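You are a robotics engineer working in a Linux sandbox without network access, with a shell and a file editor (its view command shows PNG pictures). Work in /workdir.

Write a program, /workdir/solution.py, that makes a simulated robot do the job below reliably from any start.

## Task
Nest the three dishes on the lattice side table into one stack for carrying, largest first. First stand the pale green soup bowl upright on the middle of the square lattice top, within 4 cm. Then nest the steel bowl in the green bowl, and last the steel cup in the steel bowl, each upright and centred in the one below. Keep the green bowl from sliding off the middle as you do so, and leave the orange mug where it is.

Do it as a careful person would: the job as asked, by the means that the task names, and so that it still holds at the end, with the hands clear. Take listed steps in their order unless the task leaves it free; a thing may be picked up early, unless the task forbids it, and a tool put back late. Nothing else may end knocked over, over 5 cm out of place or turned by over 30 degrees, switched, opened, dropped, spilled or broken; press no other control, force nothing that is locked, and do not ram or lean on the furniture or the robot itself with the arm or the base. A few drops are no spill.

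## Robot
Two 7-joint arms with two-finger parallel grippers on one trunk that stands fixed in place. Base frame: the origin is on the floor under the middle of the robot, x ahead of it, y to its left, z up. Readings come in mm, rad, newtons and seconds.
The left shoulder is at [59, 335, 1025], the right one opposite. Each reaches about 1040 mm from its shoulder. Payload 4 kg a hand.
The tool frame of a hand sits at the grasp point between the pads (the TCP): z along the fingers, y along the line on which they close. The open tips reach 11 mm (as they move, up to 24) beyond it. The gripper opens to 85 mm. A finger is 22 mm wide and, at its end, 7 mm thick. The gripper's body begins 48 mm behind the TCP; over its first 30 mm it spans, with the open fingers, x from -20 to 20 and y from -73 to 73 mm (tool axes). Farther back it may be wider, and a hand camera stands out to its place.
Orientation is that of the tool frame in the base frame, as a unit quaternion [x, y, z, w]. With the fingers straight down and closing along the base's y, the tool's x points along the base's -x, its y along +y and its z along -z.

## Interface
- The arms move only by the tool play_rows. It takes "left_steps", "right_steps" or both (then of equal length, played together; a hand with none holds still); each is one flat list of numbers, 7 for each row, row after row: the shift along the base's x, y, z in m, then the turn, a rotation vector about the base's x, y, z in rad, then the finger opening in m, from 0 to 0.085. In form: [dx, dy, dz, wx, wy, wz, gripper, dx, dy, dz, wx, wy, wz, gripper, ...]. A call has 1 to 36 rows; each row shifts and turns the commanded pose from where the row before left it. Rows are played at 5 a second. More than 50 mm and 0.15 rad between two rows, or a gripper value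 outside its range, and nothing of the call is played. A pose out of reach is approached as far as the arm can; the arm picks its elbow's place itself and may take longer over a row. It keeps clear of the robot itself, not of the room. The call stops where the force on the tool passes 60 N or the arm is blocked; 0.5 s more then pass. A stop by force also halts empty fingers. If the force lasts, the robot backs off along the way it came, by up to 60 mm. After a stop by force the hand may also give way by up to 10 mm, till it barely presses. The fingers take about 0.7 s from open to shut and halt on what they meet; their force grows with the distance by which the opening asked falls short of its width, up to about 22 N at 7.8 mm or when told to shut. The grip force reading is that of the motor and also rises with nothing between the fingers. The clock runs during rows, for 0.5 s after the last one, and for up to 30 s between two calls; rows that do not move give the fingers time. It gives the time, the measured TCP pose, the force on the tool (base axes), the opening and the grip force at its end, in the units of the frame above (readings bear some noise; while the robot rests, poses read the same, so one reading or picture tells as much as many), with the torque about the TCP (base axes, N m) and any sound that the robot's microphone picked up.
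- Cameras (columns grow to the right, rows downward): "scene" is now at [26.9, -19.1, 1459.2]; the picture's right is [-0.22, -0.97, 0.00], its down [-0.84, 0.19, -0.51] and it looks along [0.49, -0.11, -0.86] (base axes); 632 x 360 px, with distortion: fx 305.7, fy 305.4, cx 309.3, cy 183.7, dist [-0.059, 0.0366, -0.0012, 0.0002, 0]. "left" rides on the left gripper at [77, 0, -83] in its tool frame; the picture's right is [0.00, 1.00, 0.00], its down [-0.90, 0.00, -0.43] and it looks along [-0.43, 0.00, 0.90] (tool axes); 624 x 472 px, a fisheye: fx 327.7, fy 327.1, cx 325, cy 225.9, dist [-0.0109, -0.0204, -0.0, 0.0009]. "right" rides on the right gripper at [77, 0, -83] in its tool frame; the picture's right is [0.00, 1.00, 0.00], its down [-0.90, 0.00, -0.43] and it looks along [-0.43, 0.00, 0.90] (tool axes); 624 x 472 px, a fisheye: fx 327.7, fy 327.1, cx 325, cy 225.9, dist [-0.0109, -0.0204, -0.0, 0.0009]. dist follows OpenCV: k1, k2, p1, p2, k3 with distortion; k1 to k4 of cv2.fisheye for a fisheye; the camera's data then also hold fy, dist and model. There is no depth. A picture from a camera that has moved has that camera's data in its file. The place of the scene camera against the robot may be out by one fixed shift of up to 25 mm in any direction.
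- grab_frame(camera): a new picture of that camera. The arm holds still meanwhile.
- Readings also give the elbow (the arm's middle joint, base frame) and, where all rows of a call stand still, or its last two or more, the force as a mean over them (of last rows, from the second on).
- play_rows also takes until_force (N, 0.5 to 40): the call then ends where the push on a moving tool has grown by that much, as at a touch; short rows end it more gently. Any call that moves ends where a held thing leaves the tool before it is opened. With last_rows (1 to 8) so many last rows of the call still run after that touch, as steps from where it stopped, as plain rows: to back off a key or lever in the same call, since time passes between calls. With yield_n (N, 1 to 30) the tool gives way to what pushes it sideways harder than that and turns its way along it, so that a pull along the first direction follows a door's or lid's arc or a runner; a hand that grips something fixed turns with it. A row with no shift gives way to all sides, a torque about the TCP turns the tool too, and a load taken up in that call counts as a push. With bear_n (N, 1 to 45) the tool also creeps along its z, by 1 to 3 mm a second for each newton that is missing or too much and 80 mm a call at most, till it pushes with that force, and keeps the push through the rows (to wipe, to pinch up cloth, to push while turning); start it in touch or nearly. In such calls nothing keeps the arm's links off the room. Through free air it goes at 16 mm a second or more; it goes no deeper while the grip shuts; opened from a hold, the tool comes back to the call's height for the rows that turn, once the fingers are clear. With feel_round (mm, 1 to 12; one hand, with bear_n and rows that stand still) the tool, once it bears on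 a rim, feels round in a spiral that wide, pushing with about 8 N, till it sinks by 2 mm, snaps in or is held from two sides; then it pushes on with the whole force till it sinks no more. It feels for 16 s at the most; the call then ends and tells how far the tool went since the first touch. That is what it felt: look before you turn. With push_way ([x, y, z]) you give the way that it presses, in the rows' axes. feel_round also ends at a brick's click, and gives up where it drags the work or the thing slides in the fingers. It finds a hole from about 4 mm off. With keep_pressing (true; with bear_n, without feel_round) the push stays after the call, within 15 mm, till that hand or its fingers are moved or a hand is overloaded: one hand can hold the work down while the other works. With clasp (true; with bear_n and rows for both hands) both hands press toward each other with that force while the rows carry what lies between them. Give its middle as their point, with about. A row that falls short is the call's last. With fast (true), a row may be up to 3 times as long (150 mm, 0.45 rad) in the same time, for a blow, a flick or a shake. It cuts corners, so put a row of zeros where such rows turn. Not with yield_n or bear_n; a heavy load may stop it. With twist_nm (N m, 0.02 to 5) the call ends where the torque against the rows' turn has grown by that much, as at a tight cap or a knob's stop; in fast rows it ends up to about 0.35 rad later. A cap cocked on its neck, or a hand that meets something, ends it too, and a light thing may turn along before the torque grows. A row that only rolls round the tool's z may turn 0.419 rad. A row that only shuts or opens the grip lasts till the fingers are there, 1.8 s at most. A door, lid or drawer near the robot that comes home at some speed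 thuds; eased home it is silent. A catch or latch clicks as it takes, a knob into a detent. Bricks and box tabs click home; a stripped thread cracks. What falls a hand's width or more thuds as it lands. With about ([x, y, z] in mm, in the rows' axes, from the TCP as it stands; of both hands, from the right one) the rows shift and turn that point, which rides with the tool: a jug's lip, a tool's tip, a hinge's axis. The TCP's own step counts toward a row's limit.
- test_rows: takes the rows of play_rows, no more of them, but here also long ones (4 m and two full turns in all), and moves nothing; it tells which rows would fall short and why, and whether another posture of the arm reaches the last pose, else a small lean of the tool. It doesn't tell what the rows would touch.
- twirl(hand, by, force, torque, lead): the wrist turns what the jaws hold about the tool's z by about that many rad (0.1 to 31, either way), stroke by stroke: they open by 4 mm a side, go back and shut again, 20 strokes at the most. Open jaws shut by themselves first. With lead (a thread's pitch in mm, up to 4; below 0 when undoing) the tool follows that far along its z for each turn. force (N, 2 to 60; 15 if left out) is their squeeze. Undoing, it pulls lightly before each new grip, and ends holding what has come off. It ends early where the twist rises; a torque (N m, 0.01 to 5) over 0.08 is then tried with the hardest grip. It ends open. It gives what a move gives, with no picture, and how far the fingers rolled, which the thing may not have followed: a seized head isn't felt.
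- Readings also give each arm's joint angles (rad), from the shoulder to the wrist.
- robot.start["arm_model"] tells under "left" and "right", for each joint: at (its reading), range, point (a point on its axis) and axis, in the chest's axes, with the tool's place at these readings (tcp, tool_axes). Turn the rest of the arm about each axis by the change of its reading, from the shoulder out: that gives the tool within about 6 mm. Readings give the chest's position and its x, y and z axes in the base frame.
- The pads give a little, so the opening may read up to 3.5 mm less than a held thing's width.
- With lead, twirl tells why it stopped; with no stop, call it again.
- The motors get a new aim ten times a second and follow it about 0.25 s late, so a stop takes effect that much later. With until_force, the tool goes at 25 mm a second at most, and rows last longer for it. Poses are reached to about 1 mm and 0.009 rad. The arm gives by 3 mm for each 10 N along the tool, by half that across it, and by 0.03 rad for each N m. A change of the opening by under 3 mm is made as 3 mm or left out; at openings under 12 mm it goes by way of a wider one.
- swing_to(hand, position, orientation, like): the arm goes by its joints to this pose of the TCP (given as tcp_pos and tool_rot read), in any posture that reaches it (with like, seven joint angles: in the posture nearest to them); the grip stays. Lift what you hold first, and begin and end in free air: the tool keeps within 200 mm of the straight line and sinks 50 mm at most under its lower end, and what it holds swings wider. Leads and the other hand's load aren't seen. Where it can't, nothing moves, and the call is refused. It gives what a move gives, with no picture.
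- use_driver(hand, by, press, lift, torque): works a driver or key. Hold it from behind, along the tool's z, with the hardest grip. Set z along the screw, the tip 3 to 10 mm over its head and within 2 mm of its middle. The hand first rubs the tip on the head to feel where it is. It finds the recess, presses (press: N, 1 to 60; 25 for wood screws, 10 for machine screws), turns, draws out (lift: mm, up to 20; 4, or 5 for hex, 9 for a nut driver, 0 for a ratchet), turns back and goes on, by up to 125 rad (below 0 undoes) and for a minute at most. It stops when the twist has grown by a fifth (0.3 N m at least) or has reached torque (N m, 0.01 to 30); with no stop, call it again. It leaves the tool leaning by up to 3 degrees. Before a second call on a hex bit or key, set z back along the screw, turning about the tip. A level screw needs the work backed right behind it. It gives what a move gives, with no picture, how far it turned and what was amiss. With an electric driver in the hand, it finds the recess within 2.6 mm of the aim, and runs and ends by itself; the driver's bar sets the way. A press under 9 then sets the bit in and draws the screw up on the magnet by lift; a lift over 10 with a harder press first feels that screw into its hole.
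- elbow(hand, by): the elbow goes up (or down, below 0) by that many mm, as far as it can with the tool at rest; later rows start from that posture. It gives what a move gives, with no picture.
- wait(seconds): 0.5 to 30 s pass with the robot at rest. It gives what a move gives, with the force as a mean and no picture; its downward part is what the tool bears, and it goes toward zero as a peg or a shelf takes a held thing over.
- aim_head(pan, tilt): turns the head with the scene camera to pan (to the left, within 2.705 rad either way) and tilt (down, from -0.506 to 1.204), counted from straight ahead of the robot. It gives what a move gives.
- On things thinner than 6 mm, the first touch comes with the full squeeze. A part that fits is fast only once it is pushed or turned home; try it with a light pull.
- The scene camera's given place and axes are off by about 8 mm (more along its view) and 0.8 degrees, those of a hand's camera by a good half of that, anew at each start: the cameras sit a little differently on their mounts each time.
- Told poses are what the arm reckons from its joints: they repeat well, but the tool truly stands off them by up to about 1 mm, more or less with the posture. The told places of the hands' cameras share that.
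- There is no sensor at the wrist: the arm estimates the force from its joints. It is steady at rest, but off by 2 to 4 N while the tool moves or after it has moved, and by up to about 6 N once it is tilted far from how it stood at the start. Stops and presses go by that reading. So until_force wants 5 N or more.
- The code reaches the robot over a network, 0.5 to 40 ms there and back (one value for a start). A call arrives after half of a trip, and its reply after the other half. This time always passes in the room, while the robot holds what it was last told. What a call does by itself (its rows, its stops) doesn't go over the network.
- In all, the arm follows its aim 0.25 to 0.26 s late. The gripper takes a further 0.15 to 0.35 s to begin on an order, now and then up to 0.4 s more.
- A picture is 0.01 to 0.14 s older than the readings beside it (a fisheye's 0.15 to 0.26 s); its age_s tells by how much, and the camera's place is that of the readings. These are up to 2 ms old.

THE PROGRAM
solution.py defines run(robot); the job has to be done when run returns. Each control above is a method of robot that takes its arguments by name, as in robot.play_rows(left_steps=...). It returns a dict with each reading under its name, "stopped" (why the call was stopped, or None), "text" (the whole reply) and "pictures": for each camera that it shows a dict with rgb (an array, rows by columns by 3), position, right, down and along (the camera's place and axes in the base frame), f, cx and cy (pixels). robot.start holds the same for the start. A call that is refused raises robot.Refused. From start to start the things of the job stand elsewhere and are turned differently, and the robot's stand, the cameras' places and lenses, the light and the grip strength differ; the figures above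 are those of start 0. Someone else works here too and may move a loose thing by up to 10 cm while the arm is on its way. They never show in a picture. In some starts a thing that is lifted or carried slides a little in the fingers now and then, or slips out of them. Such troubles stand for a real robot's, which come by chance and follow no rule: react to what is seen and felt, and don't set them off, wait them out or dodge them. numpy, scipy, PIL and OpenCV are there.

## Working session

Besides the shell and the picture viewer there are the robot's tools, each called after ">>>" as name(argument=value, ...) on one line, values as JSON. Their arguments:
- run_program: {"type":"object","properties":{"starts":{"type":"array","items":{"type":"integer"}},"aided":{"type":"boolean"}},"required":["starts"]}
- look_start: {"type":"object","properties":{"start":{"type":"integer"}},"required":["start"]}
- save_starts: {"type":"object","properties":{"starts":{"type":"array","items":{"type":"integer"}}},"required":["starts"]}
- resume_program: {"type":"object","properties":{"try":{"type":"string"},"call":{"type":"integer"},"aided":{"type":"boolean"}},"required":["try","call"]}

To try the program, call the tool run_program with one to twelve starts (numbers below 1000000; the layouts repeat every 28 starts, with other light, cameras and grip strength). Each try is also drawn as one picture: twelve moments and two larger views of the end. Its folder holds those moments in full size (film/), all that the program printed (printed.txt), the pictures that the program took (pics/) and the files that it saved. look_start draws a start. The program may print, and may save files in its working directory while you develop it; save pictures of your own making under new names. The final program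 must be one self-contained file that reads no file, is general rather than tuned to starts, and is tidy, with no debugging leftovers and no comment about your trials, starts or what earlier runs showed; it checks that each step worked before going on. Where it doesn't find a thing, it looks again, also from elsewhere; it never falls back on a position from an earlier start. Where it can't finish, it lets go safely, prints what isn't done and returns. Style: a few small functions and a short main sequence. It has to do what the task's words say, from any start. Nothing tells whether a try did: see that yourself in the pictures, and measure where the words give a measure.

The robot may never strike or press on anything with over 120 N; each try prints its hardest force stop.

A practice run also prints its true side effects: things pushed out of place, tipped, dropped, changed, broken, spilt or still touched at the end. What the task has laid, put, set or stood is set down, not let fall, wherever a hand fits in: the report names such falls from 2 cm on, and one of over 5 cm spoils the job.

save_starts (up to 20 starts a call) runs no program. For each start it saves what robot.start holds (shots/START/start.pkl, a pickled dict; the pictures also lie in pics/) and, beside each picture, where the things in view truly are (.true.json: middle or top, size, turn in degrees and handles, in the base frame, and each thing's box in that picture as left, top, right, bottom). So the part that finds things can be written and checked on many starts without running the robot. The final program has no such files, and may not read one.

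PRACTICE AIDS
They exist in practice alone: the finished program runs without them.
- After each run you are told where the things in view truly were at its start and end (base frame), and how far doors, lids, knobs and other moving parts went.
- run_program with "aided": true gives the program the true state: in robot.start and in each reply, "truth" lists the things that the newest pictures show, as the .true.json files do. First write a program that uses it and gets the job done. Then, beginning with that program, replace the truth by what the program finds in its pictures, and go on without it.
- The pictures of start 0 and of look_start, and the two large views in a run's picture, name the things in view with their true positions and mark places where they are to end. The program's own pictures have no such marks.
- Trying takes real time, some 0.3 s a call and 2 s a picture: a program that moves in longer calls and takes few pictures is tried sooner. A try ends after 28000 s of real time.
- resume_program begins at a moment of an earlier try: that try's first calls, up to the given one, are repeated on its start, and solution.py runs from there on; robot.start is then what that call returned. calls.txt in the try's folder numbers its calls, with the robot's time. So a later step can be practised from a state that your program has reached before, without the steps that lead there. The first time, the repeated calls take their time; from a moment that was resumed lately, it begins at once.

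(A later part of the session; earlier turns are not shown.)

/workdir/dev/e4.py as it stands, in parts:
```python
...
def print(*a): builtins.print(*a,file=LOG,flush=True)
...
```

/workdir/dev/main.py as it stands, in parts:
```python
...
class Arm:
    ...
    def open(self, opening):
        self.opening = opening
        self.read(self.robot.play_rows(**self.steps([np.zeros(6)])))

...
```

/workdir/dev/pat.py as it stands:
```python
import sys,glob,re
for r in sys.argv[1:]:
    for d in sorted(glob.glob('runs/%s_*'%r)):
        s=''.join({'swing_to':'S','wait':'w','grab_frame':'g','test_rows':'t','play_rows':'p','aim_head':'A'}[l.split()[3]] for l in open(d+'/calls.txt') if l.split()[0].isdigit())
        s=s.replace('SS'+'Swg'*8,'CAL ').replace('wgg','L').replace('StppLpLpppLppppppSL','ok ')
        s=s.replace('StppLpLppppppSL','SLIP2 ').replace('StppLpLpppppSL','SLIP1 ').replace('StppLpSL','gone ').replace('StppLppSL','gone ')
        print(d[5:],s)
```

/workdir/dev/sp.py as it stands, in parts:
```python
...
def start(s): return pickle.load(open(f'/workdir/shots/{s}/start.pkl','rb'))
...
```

View /workdir/dev/v.png

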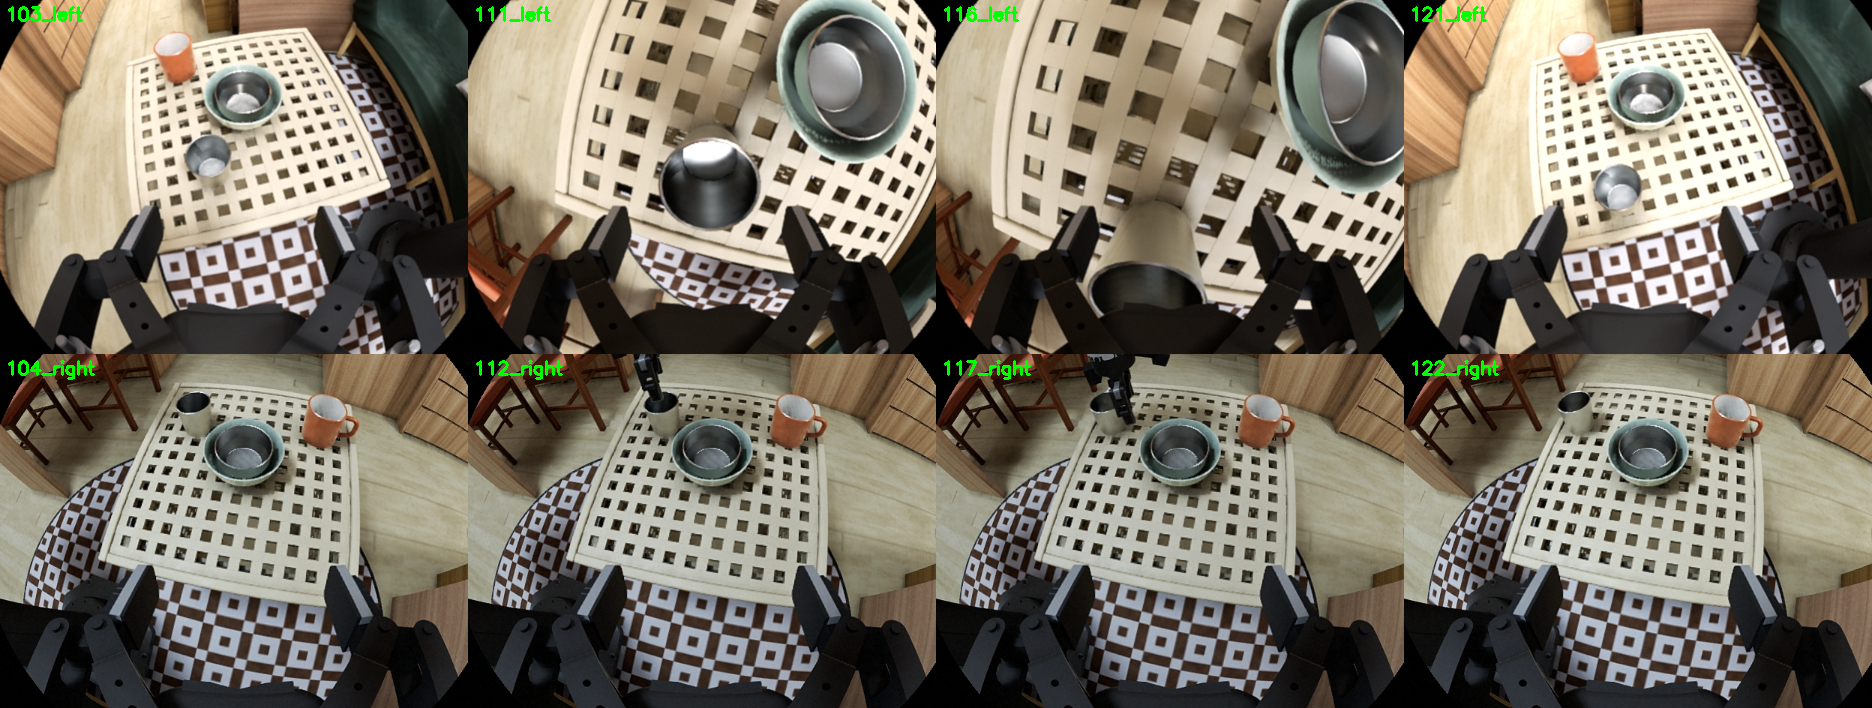

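>>> run_program(starts=[200002,211113,222227,233331,244449,255551,266668,277771,288886,299993,310007,321019])

```text
start 200002: the program ran to its end; ended at 178 s after 110 calls; force stops 0; side effects: none; picture: runs/022_start200002/film.png
truly, at the start (base frame, mm): soup bowl middle [771.0, -155.0, 526.0], turned -38.0 degrees; lattice tray top [704.0, -25.0, 495.0], turned -135.0 degrees; steel rice bowl middle [605.0, 90.0, 523.0], turned 171.0 degrees; steel cup middle [813.0, 62.0, 535.0], turned -145.0 degrees; lattice tray middle [704.0, -25.0, 491.0], turned -133.0 degrees
truly, at the end (base frame, mm): soup bowl middle [704.0, -29.0, 526.0], turned -19.0 degrees; lattice tray top [704.0, -25.0, 495.0], turned -135.0 degrees; steel rice bowl middle [705.0, -30.0, 531.0], turned 138.0 degrees; steel cup middle [706.0, -31.0, 548.0], turned -169.0 degrees; lattice tray middle [704.0, -25.0, 491.0], turned -133.0 degrees
The three dishes stand nested on the middle of the table.

start 211113: the program ran to its end; ended at 197 s after 122 calls; force stops 0; side effects: none; picture: runs/022_start211113/film.png
truly, at the start (base frame, mm): soup bowl middle [750.0, -242.0, 526.0], turned 131.0 degrees; lattice tray top [704.0, -25.0, 495.0], turned -135.0 degrees; steel rice bowl middle [496.0, -23.0, 523.0], turned 40.0 degrees; steel cup middle [849.0, 91.0, 535.0], turned 42.0 degrees; lattice tray middle [704.0, -25.0, 491.0], turned -133.0 degrees
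truly, at the end (base frame, mm): soup bowl middle [703.0, -27.0, 526.0], turned 143.0 degrees; steel rice bowl middle [703.0, -28.0, 531.0], turned 4.0 degrees; steel cup middle [702.0, -26.0, 548.0], turned 91.0 degrees; lattice tray middle [704.0, -25.0, 491.0], turned -133.0 degrees
The three dishes stand nested on the middle of the table.

start 222227: the program ran to its end; ended at 181 s after 110 calls; force stops 0; side effects: none; picture: runs/022_start222227/film.png
truly, at the start (base frame, mm): soup bowl middle [710.0, -196.0, 526.0], turned 49.0 degrees; lattice tray top [704.0, 46.0, 495.0], turned -135.0 degrees; steel rice bowl middle [571.0, -10.0, 523.0], turned -32.0 degrees; steel cup middle [655.0, 236.0, 535.0], turned -88.0 degrees; lattice tray middle [704.0, 46.0, 491.0], turned -133.0 degrees; mug middle [900.0, 13.0, 541.0], turned -45.0 degrees
truly, at the end (base frame, mm): soup bowl middle [706.0, 41.0, 526.0], turned 98.0 degrees; lattice tray top [704.0, 46.0, 495.0], turned -135.0 degrees; steel rice bowl middle [706.0, 41.0, 531.0], turned -44.0 degrees; steel cup middle [707.0, 41.0, 548.0], turned -99.0 degrees; lattice tray middle [704.0, 46.0, 491.0], turned -133.0 degrees
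The three dishes stand nested on the middle of the table.

start 233331: the program ran to its end; ended at 217 s after 137 calls; force stops 0; side effects: none; picture: runs/022_start233331/film.png
truly, at the start (base frame, mm): soup bowl middle [742.0, -100.0, 526.0], turned 36.0 degrees; lattice tray top [739.0, 11.0, 495.0], turned -135.0 degrees; steel rice bowl middle [651.0, 67.0, 523.0], turned 152.0 degrees; steel cup middle [707.0, 201.0, 535.0], turned 164.0 degrees; lattice tray middle [739.0, 11.0, 491.0], turned -133.0 degrees
truly, at the end (base frame, mm): soup bowl middle [741.0, 14.0, 526.0], turned 39.0 degrees; lattice tray top [739.0, 11.0, 495.0], turned -135.0 degrees; steel rice bowl middle [742.0, 13.0, 531.0], turned 179.0 degrees; steel cup middle [741.0, 14.0, 548.0], turned 155.0 degrees; lattice tray middle [739.0, 11.0, 491.0], turned -133.0 degrees
The three dishes stand nested on the middle of the table.

start 244449: the program ran to its end; ended at 178 s after 110 calls; force stops 0; side effects: none; picture: runs/022_start244449/film.png
truly, at the start (base frame, mm): soup bowl middle [768.0, -52.0, 526.0], turned 54.0 degrees; lattice tray top [739.0, 11.0, 495.0], turned -135.0 degrees; steel rice bowl middle [576.0, 21.0, 523.0], turned -131.0 degrees; steel cup middle [700.0, 235.0, 535.0], turned -178.0 degrees; lattice tray middle [739.0, 11.0, 491.0], turned -133.0 degrees
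truly, at the end (base frame, mm): soup bowl middle [737.0, 5.0, 526.0], turned 65.0 degrees; steel rice bowl middle [737.0, 5.0, 531.0], turned -165.0 degrees; steel cup middle [738.0, 6.0, 548.0], turned 166.0 degrees; lattice tray middle [739.0, 11.0, 491.0], turned -133.0 degrees
The three dishes stand nested on the middle of the table.

start 255551: the program ran to its end; ended at 178 s after 110 calls; force stops 0; side effects: none; picture: runs/022_start255551/film.png
truly, at the start (base frame, mm): soup bowl middle [709.0, -94.0, 526.0], turned -12.0 degrees; lattice tray top [704.0, 46.0, 495.0], turned -135.0 degrees; steel rice bowl middle [564.0, 137.0, 523.0], turned -138.0 degrees; steel cup middle [672.0, 187.0, 535.0], turned -54.0 degrees; lattice tray middle [704.0, 46.0, 491.0], turned -133.0 degrees
truly, at the end (base frame, mm): soup bowl middle [702.0, 44.0, 526.0], turned -25.0 degrees; steel rice bowl middle [703.0, 44.0, 531.0], turned -169.0 degrees; steel cup middle [703.0, 43.0, 548.0], turned -55.0 degrees; lattice tray middle [704.0, 46.0, 491.0], turned -133.0 degrees
The three dishes stand nested on the middle of the table.

start 266668: the program ran to its end; ended at 181 s after 110 calls; force stops 0; side effects: none; picture: runs/022_start266668/film.png
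truly, at the start (base frame, mm): soup bowl middle [673.0, -38.0, 526.0], turned -63.0 degrees; lattice tray top [668.0, 11.0, 495.0], turned -135.0 degrees; steel rice bowl middle [436.0, -32.0, 523.0], turned -171.0 degrees; steel cup middle [665.0, 227.0, 535.0], turned 145.0 degrees; lattice tray middle [668.0, 11.0, 491.0], turned -133.0 degrees
truly, at the end (base frame, mm): soup bowl middle [668.0, 6.0, 526.0], turned -63.0 degrees; lattice tray top [668.0, 11.0, 495.0], turned -135.0 degrees; steel rice bowl middle [669.0, 6.0, 531.0], turned 152.0 degrees; steel cup middle [668.0, 6.0, 548.0], turned 132.0 degrees; lattice tray middle [668.0, 11.0, 491.0], turned -133.0 degrees
The three dishes stand nested on the middle of the table.

start 277771: the program ran to its end; ended at 179 s after 110 calls; force stops 0; side effects: none; picture: runs/022_start277771/film.png
truly, at the start (base frame, mm): soup bowl middle [682.0, -189.0, 526.0], turned -121.0 degrees; lattice tray top [704.0, -25.0, 495.0], turned -135.0 degrees; steel rice bowl middle [479.0, -66.0, 523.0], turned 36.0 degrees; steel cup middle [544.0, 50.0, 535.0], turned -34.0 degrees; lattice tray middle [704.0, -25.0, 491.0], turned -133.0 degrees
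truly, at the end (base frame, mm): soup bowl middle [703.0, -30.0, 526.0], turned -121.0 degrees; lattice tray top [704.0, -25.0, 495.0], turned -135.0 degrees; steel rice bowl middle [703.0, -30.0, 531.0], turned -5.0 degrees; steel cup middle [705.0, -30.0, 548.0], turned -23.0 degrees; lattice tray middle [704.0, -25.0, 491.0], turned -133.0 degrees
The three dishes stand nested on the middle of the table.

start 288886: the program ran to its end; ended at 186 s after 110 calls; force stops 0; side effects: none; picture: runs/022_start288886/film.png
truly, at the start (base frame, mm): soup bowl middle [732.0, -123.0, 526.0], turned -99.0 degrees; lattice tray top [704.0, 46.0, 495.0], turned -135.0 degrees; steel rice bowl middle [608.0, 161.0, 523.0], turned 40.0 degrees; steel cup middle [752.0, 240.0, 535.0], turned 68.0 degrees; lattice tray middle [704.0, 46.0, 491.0], turned -133.0 degrees
truly, at the end (base frame, mm): soup bowl middle [699.0, 39.0, 526.0], turned -100.0 degrees; lattice tray top [704.0, 46.0, 495.0], turned -135.0 degrees; steel rice bowl middle [699.0, 38.0, 531.0], turned 12.0 degrees; steel cup middle [700.0, 39.0, 548.0], turned 54.0 degrees; lattice tray middle [704.0, 46.0, 491.0], turned -133.0 degrees
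The three dishes stand nested on the middle of the table.

start 299993: the program ran to its end; ended at 179 s after 110 calls; force stops 0; side effects: none; picture: runs/022_start299993/film.png
truly, at the start (base frame, mm): soup bowl middle [703.0, -116.0, 526.0], turned 24.0 degrees; lattice tray top [704.0, -25.0, 495.0], turned -135.0 degrees; steel rice bowl middle [564.0, 25.0, 523.0], turned -29.0 degrees; steel cup middle [678.0, 89.0, 535.0], turned 137.0 degrees; lattice tray middle [704.0, -25.0, 491.0], turned -133.0 degrees
truly, at the end (base frame, mm): soup bowl middle [704.0, -29.0, 526.0], turned 26.0 degrees; lattice tray top [704.0, -25.0, 495.0], turned -135.0 degrees; steel rice bowl middle [704.0, -29.0, 531.0], turned -70.0 degrees; steel cup middle [704.0, -30.0, 548.0], turned 174.0 degrees; lattice tray middle [704.0, -25.0, 491.0], turned -133.0 degrees
The three dishes stand nested on the middle of the table.

start 310007: the program ran to its end; ended at 177 s after 110 calls; force stops 0; side effects: none; picture: runs/022_start310007/film.png
truly, at the start (base frame, mm): soup bowl middle [710.0, -196.0, 526.0], turned 49.0 degrees; lattice tray top [704.0, 46.0, 495.0], turned -135.0 degrees; steel rice bowl middle [571.0, -10.0, 523.0], turned -32.0 degrees; steel cup middle [655.0, 236.0, 535.0], turned -88.0 degrees; lattice tray middle [704.0, 46.0, 491.0], turned -133.0 degrees
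truly, at the end (base frame, mm): soup bowl middle [703.0, 43.0, 526.0], turned 97.0 degrees; steel rice bowl middle [703.0, 43.0, 531.0], turned -49.0 degrees; steel cup middle [704.0, 44.0, 548.0], turned -98.0 degrees; lattice tray middle [704.0, 46.0, 491.0], turned -133.0 degrees
The three dishes stand nested on the middle of the table.

start 321019: the program ran to its end; ended at 179 s after 110 calls; force stops 0; side effects: none; picture: runs/022_start321019/film.png
truly, at the start (base frame, mm): soup bowl middle [672.0, -192.0, 526.0], turned 8.0 degrees; lattice tray top [704.0, -25.0, 495.0], turned -135.0 degrees; steel rice bowl middle [593.0, 59.0, 523.0], turned 133.0 degrees; steel cup middle [675.0, 204.0, 535.0], turned -30.0 degrees; lattice tray middle [704.0, -25.0, 491.0], turned -133.0 degrees
truly, at the end (base frame, mm): soup bowl middle [702.0, -27.0, 526.0], turned 4.0 degrees; steel rice bowl middle [701.0, -27.0, 531.0], turned 102.0 degrees; steel cup middle [703.0, -25.0, 548.0], turned -42.0 degrees; lattice tray middle [704.0, -25.0, 491.0], turned -133.0 degrees
The three dishes stand nested on the middle of the table.
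```

>>> run_program(starts=[400003,411114,422228,433332,444450,455552,466669,477772,488887,499994,510008,521020])

```text
start 400003: the program ran to its end; ended at 179 s after 110 calls; force stops 0; side effects: none; picture: runs/023_start400003/film.png
truly, at the start (base frame, mm): soup bowl middle [709.0, -94.0, 526.0], turned -12.0 degrees; lattice tray top [704.0, 46.0, 495.0], turned -135.0 degrees; steel rice bowl middle [564.0, 137.0, 523.0], turned -138.0 degrees; steel cup middle [672.0, 188.0, 535.0], turned -54.0 degrees; lattice tray middle [704.0, 46.0, 491.0], turned -133.0 degrees
truly, at the end (base frame, mm): soup bowl middle [704.0, 43.0, 526.0], turned -24.0 degrees; steel rice bowl middle [704.0, 43.0, 531.0], turned -168.0 degrees; steel cup middle [704.0, 45.0, 548.0], turned -60.0 degrees; lattice tray middle [704.0, 46.0, 491.0], turned -133.0 degrees
The three dishes stand nested on the middle of the table.

start 411114: the program ran to its end; ended at 177 s after 110 calls; force stops 0; side effects: none; picture: runs/023_start411114/film.png
truly, at the start (base frame, mm): soup bowl middle [730.0, -40.0, 526.0], turned 26.0 degrees; lattice tray top [704.0, 46.0, 495.0], turned -135.0 degrees; steel rice bowl middle [451.0, 28.0, 523.0], turned -34.0 degrees; steel cup middle [700.0, 205.0, 535.0], turned -26.0 degrees
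truly, at the end (base frame, mm): soup bowl middle [702.0, 46.0, 526.0], turned 38.0 degrees; steel rice bowl middle [703.0, 46.0, 531.0], turned -49.0 degrees; steel cup middle [702.0, 46.0, 548.0], turned -36.0 degrees; lattice tray middle [704.0, 46.0, 491.0], turned -133.0 degrees
The three dishes stand nested on the middle of the table.

start 422228: the program ran to its end; ended at 178 s after 110 calls; force stops 0; side effects: none; picture: runs/023_start422228/film.png
truly, at the start (base frame, mm): soup bowl middle [717.0, -222.0, 526.0], turned 135.0 degrees; lattice tray top [739.0, 11.0, 495.0], turned -135.0 degrees; steel rice bowl middle [582.0, -94.0, 523.0], turned -6.0 degrees; steel cup middle [659.0, 167.0, 535.0], turned -71.0 degrees; lattice tray middle [739.0, 11.0, 491.0], turned -133.0 degrees
truly, at the end (base frame, mm): soup bowl middle [742.0, 6.0, 526.0], turned 121.0 degrees; lattice tray top [739.0, 11.0, 495.0], turned -135.0 degrees; steel rice bowl middle [743.0, 6.0, 531.0], turned -23.0 degrees; steel cup middle [742.0, 5.0, 548.0], turned -87.0 degrees; lattice tray middle [739.0, 11.0, 491.0], turned -133.0 degrees
The three dishes stand nested on the middle of the table.

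start 433332: the program ran to its end; ended at 180 s after 110 calls; force stops 0; side effects: none; picture: runs/023_start433332/film.png
truly, at the start (base frame, mm): soup bowl middle [769.0, -154.0, 526.0], turned 55.0 degrees; lattice tray top [739.0, 81.0, 495.0], turned -135.0 degrees; steel rice bowl middle [639.0, 222.0, 523.0], turned -125.0 degrees; steel cup middle [803.0, 222.0, 535.0], turned -83.0 degrees; lattice tray middle [739.0, 81.0, 491.0], turned -133.0 degrees
truly, at the end (base frame, mm): soup bowl middle [738.0, 79.0, 526.0], turned 88.0 degrees; steel rice bowl middle [738.0, 78.0, 531.0], turned -158.0 degrees; steel cup middle [738.0, 79.0, 548.0], turned -96.0 degrees; lattice tray middle [739.0, 81.0, 491.0], turned -133.0 degrees
The three dishes stand nested on the middle of the table.

start 444450: the program ran to its end; ended at 187 s after 110 calls; force stops 0; side effects: none; picture: runs/023_start444450/film.png
truly, at the start (base frame, mm): soup bowl middle [836.0, -119.0, 526.0], turned 147.0 degrees; lattice tray top [774.0, 46.0, 495.0], turned -135.0 degrees; steel rice bowl middle [563.0, 51.0, 523.0], turned -148.0 degrees; steel cup middle [847.0, 243.0, 535.0], turned 22.0 degrees
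truly, at the end (base frame, mm): soup bowl middle [776.0, 49.0, 526.0], turned 156.0 degrees; lattice tray top [774.0, 46.0, 495.0], turned -135.0 degrees; steel rice bowl middle [777.0, 49.0, 531.0], turned -120.0 degrees; steel cup middle [777.0, 49.0, 548.0], turned 11.0 degrees; lattice tray middle [774.0, 46.0, 491.0], turned -133.0 degrees
The three dishes stand nested on the middle of the table.

start 455552: the program ran to its end; ended at 183 s after 110 calls; force stops 0; side effects: none; picture: runs/023_start455552/film.png
truly, at the start (base frame, mm): soup bowl middle [803.0, -37.0, 526.0], turned 132.0 degrees; lattice tray top [774.0, 46.0, 495.0], turned -135.0 degrees; steel rice bowl middle [643.0, 90.0, 523.0], turned -70.0 degrees; steel cup middle [849.0, 219.0, 535.0], turned -162.0 degrees
truly, at the end (base frame, mm): soup bowl middle [774.0, 45.0, 526.0], turned 130.0 degrees; steel rice bowl middle [775.0, 45.0, 531.0], turned -78.0 degrees; steel cup middle [775.0, 47.0, 548.0], turned -172.0 degrees; lattice tray middle [774.0, 46.0, 491.0], turned -133.0 degrees
The three dishes stand nested on the middle of the table.

start 466669: the program ran to its end; ended at 188 s after 110 calls; force stops 0; side effects: none; picture: runs/023_start466669/film.png
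truly, at the start (base frame, mm): soup bowl middle [750.0, -242.0, 526.0], turned 131.0 degrees; lattice tray top [704.0, -25.0, 495.0], turned -135.0 degrees; steel rice bowl middle [496.0, -23.0, 523.0], turned 40.0 degrees; steel cup middle [849.0, 91.0, 535.0], turned 42.0 degrees
truly, at the end (base frame, mm): soup bowl middle [702.0, -29.0, 526.0], turned 142.0 degrees; lattice tray top [704.0, -25.0, 495.0], turned -135.0 degrees; steel rice bowl middle [702.0, -29.0, 531.0], turned 3.0 degrees; steel cup middle [703.0, -29.0, 548.0], turned 30.0 degrees; lattice tray middle [704.0, -25.0, 491.0], turned -133.0 degrees
The three dishes stand nested on the middle of the table.

start 477772: the program ran to its end; ended at 229 s after 145 calls; force stops 0; side effects: none; picture: runs/023_start477772/film.png
truly, at the start (base frame, mm): soup bowl middle [776.0, -80.0, 526.0], turned -72.0 degrees; lattice tray top [774.0, -25.0, 495.0], turned -135.0 degrees; steel rice bowl middle [592.0, 18.0, 523.0], turned 137.0 degrees; steel cup middle [858.0, 68.0, 535.0], turned 41.0 degrees; lattice tray middle [774.0, -25.0, 491.0], turned -133.0 degrees
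truly, at the end (base frame, mm): soup bowl middle [775.0, -21.0, 526.0], turned -75.0 degrees; steel rice bowl middle [776.0, -21.0, 531.0], turned 163.0 degrees; steel cup middle [774.0, -20.0, 548.0], turned 33.0 degrees; lattice tray middle [774.0, -25.0, 491.0], turned -133.0 degrees
The three dishes stand nested on the middle of the table.

start 488887: the program ran to its end; ended at 276 s after 178 calls; force stops 0; side effects: none; picture: runs/023_start488887/film.png
truly, at the start (base frame, mm): soup bowl middle [742.0, -100.0, 526.0], turned 36.0 degrees; lattice tray top [739.0, 11.0, 495.0], turned -135.0 degrees; steel rice bowl middle [651.0, 67.0, 523.0], turned 152.0 degrees; steel cup middle [707.0, 201.0, 535.0], turned 164.0 degrees; lattice tray middle [739.0, 11.0, 491.0], turned -133.0 degrees
truly, at the end (base frame, mm): soup bowl middle [740.0, 8.0, 526.0], turned 37.0 degrees; lattice tray top [739.0, 11.0, 495.0], turned -135.0 degrees; steel rice bowl middle [741.0, 8.0, 531.0], turned 116.0 degrees; steel cup middle [741.0, 8.0, 548.0], turned 158.0 degrees; lattice tray middle [739.0, 11.0, 491.0], turned -133.0 degrees
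The three dishes stand nested on the middle of the table.

start 499994: the program ran to its end; ended at 176 s after 110 calls; force stops 0; side effects: none; picture: runs/023_start499994/film.png
truly, at the start (base frame, mm): soup bowl middle [771.0, -155.0, 526.0], turned -38.0 degrees; lattice tray top [704.0, -25.0, 495.0], turned -135.0 degrees; steel rice bowl middle [605.0, 90.0, 523.0], turned 171.0 degrees; steel cup middle [813.0, 62.0, 535.0], turned -145.0 degrees; lattice tray middle [704.0, -25.0, 491.0], turned -133.0 degrees
truly, at the end (base frame, mm): soup bowl middle [703.0, -21.0, 526.0], turned -16.0 degrees; steel rice bowl middle [704.0, -21.0, 531.0], turned -152.0 degrees; steel cup middle [704.0, -22.0, 548.0], turned -169.0 degrees; lattice tray middle [704.0, -25.0, 491.0], turned -133.0 degrees
The three dishes stand nested on the middle of the table.

start 510008: the program ran to its end; ended at 183 s after 110 calls; force stops 0; side effects: none; picture: runs/023_start510008/film.png
truly, at the start (base frame, mm): soup bowl middle [717.0, -222.0, 526.0], turned 135.0 degrees; lattice tray top [739.0, 11.0, 495.0], turned -135.0 degrees; steel rice bowl middle [582.0, -94.0, 523.0], turned -6.0 degrees; steel cup middle [659.0, 167.0, 535.0], turned -70.0 degrees; lattice tray middle [739.0, 11.0, 491.0], turned -133.0 degrees
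truly, at the end (base frame, mm): soup bowl middle [733.0, 13.0, 526.0], turned 117.0 degrees; steel rice bowl middle [733.0, 13.0, 531.0], turned 23.0 degrees; steel cup middle [733.0, 13.0, 548.0], turned -84.0 degrees; lattice tray middle [739.0, 11.0, 491.0], turned -133.0 degrees
The three dishes stand nested on the middle of the table.

start 521020: the program ran to its end; ended at 197 s after 122 calls; force stops 0; side effects: none; picture: runs/023_start521020/film.png
truly, at the start (base frame, mm): soup bowl middle [673.0, -38.0, 526.0], turned -63.0 degrees; lattice tray top [668.0, 11.0, 495.0], turned -135.0 degrees; steel rice bowl middle [436.0, -32.0, 523.0], turned -171.0 degrees; steel cup middle [665.0, 227.0, 535.0], turned 145.0 degrees; lattice tray middle [668.0, 11.0, 491.0], turned -133.0 degrees; mug middle [864.0, -23.0, 541.0], turned -45.0 degrees
truly, at the end (base frame, mm): soup bowl middle [669.0, 9.0, 526.0], turned -61.0 degrees; lattice tray top [668.0, 11.0, 495.0], turned -135.0 degrees; steel rice bowl middle [669.0, 9.0, 531.0], turned 148.0 degrees; steel cup middle [671.0, 9.0, 548.0], turned 158.0 degrees; lattice tray middle [668.0, 11.0, 491.0], turned -133.0 degrees
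The three dishes stand nested on the middle of the table.
```

```bash
cd /workdir; python3 dev/pat.py 022 023; cmp solution.py dev/main.py && cmp solution.py runs/023_start521020/solution.py && echo same; grep -n "open(\|import\|truth\|start [0-9]" solution.py
```

```text
022_start200002 CAL Lok ok ok 
022_start211113 CAL Lok ok gone ok 
022_start222227 CAL Lok ok ok 
022_start233331 CAL Lok ok ok ok 
022_start244449 CAL Lok ok ok 
022_start255551 CAL Lok ok ok 
022_start266668 CAL Lok ok ok 
022_start277771 CAL Lok ok ok 
022_start288886 CAL Lok ok ok 
022_start299993 CAL Lok ok ok 
022_start310007 CAL Lok ok ok 
022_start321019 CAL Lok ok ok 
023_start400003 CAL Lok ok ok 
023_start411114 CAL Lok ok ok 
023_start422228 CAL Lok ok ok 
023_start433332 CAL Lok ok ok 
023_start444450 CAL Lok ok ok 
023_start455552 CAL Lok ok ok 
023_start466669 CAL Lok ok ok 
023_start477772 CAL Lok ok SLIP2 gone tptppLpLpppLppppppSL
023_start488887 CAL Lok ok SLIP2 ok SLIP1 ok 
023_start499994 CAL Lok ok ok 
023_start510008 CAL Lok ok ok 
023_start521020 CAL Lok ok gone ok 
same
7:from collections import namedtuple
9:import cv2
10:import numpy as np
11:from scipy.optimize import least_squares
12:from scipy.spatial.transform import Rotation
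330:    def open(self, opening):
353:            self.open(85)
562:    arm.open(approach_opening(dish, rims))
570:    arm.open(0)
613:    arm.open(dish.release)
```

View /workdir/runs/023_start488887/film.png

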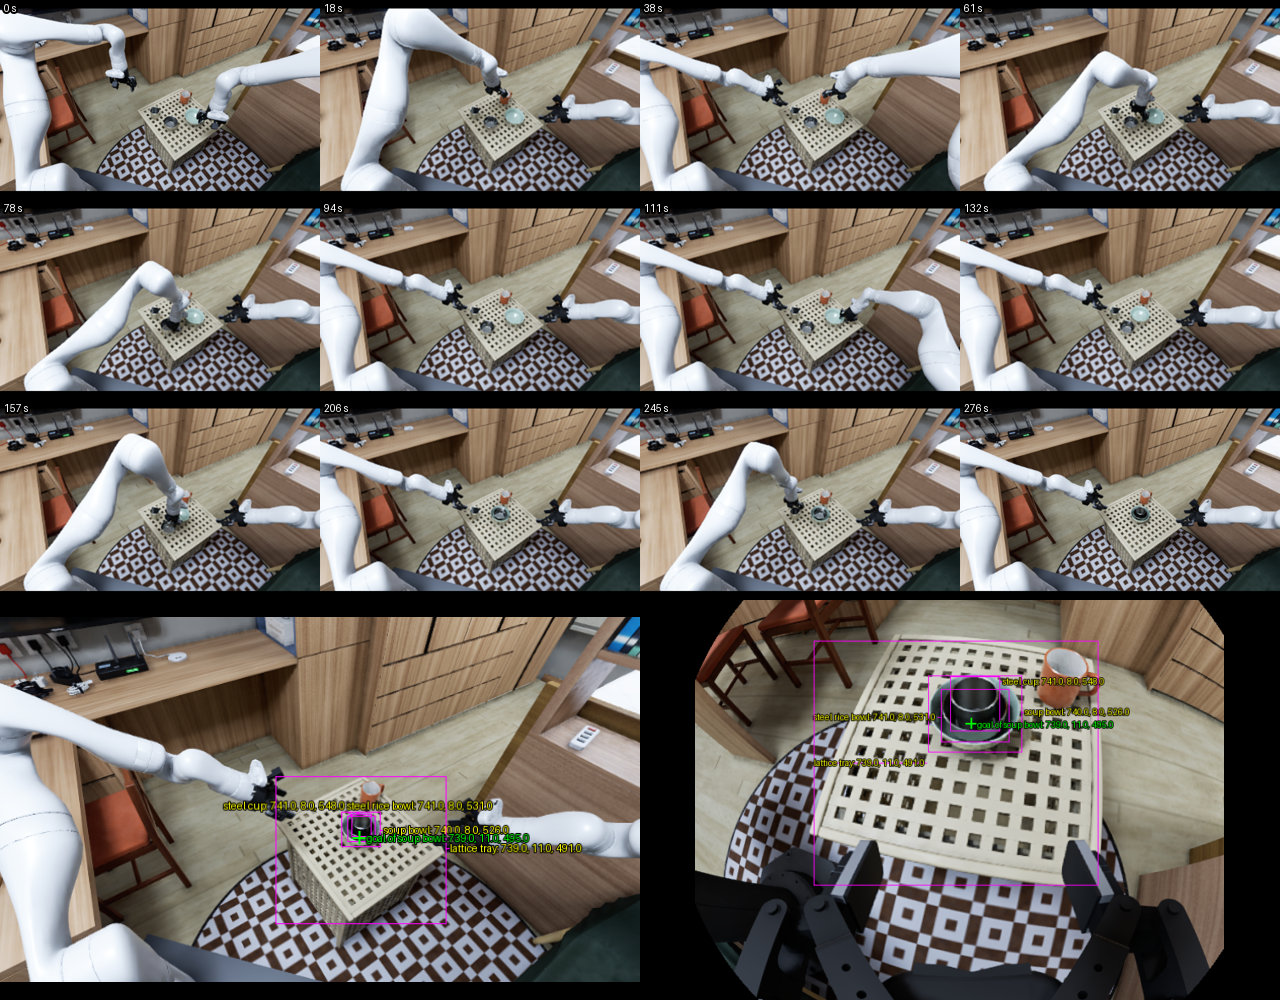

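```bash
cd /workdir; cat > dev/rep.py <<'E'
import glob,re,cv2,numpy as np,os,sys
rows={'gone':[], 'slip':[]}
for d in sorted(sum([glob.glob('runs/%s_*'%r) for r in ('019','020','021','022','023')],[])):
    C=[l.split() for l in open(d+'/calls.txt') if l.split()[0].isdigit()]
    s=''.join({'swing_to':'S','wait':'w','grab_frame':'g','test_rows':'t','play_rows':'p'}[c[3]] for c in C)
    pics=sorted(p for p in glob.glob(d+'/pics/*.png') if not os.path.basename(p).startswith('000'))
    gi=np.cumsum([c=='g' for c in s])
    for m in re.finditer(r'(?<=wgg)(?:S|tp)tpp(wggp)?(wggp*)S(?=wgg)',s):
        n=len(m.group(2))-3
        kind='slip' if n>=4 else 'gone'
        a,b=gi[m.start()]-2,gi[m.end()]
        e=m.end()-1
        if kind=='slip': print(d,n,[round(float(C[k][1])-float(C[k-1][1]),1) for k in range(e-n,e)])
        im=np.hstack([cv2.resize(cv2.imread(pics[k])[:380,90:560],(235,190)) for k in (a,b)])
        cv2.putText(im,d.split('start')[1],(3,14),0,.5,(0,255,0),2); rows[kind].append(im)
for k,v in rows.items():
    print(k,len(v))
    while len(v)%3: v.append(np.zeros_like(v[0]))
    cv2.imwrite('dev/%s.png'%k,np.vstack([np.hstack(v[i:i+3]) for i in range(0,len(v),3)]))
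E
python3 dev/rep.py
```

```text
runs/019_start1009 6 [1.4, 1.6, 1.1, 1.7, 0.7, 1.7]
runs/020_start1027 6 [1.5, 1.7, 1.1, 1.7, 1.0, 1.7]
runs/020_start1029 5 [1.9, 1.9, 1.5, 1.7, 1.1]
runs/023_start477772 6 [1.7, 1.9, 1.6, 1.7, 0.7, 1.2]
runs/023_start488887 6 [1.6, 1.7, 1.2, 1.7, 0.8, 1.7]
runs/023_start488887 5 [1.8, 1.9, 1.6, 1.7, 1.1]
gone 13
slip 6
```

View /workdir/dev/slip.png

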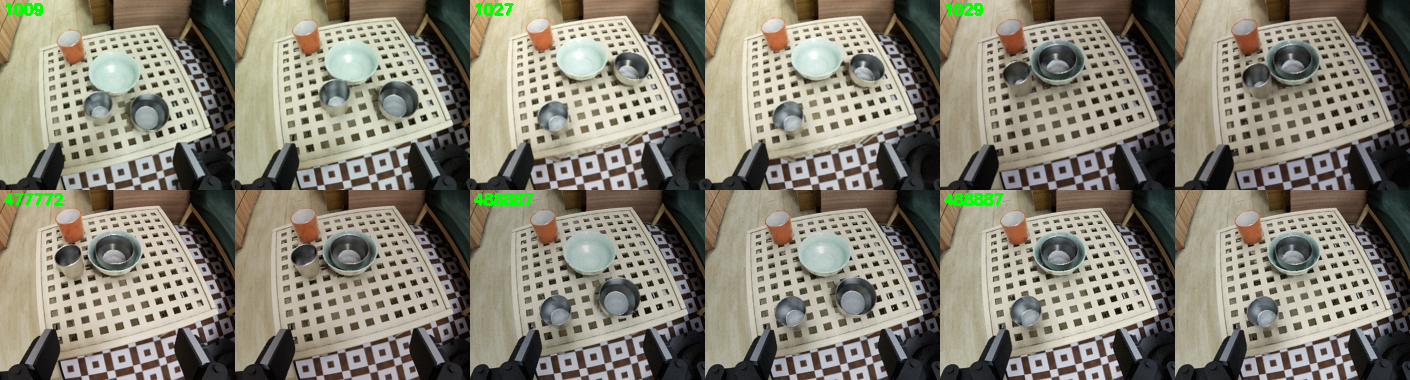

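View /workdir/dev/gone.png

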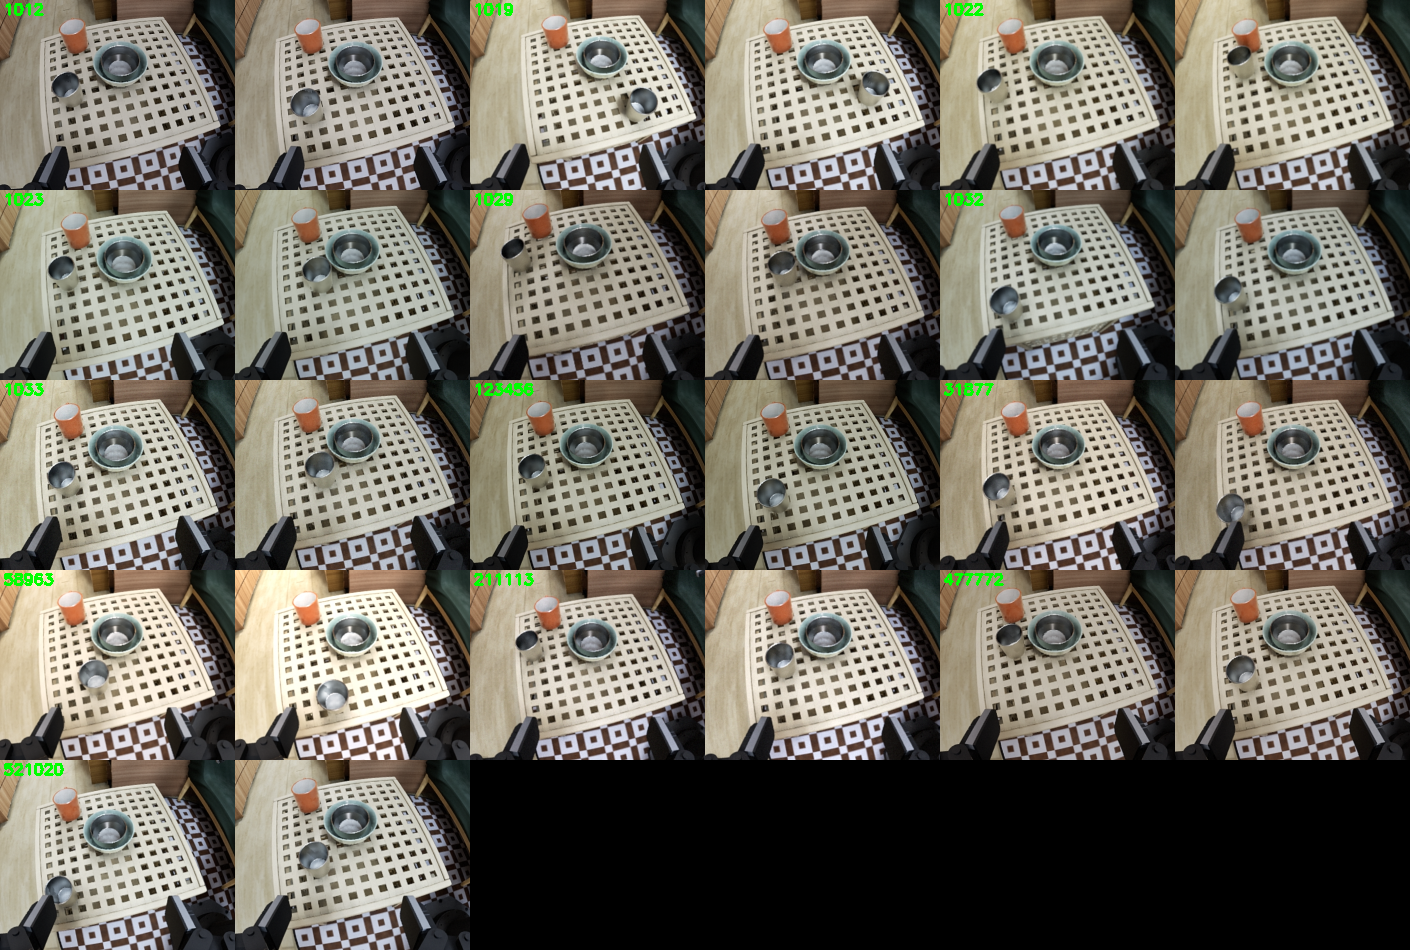

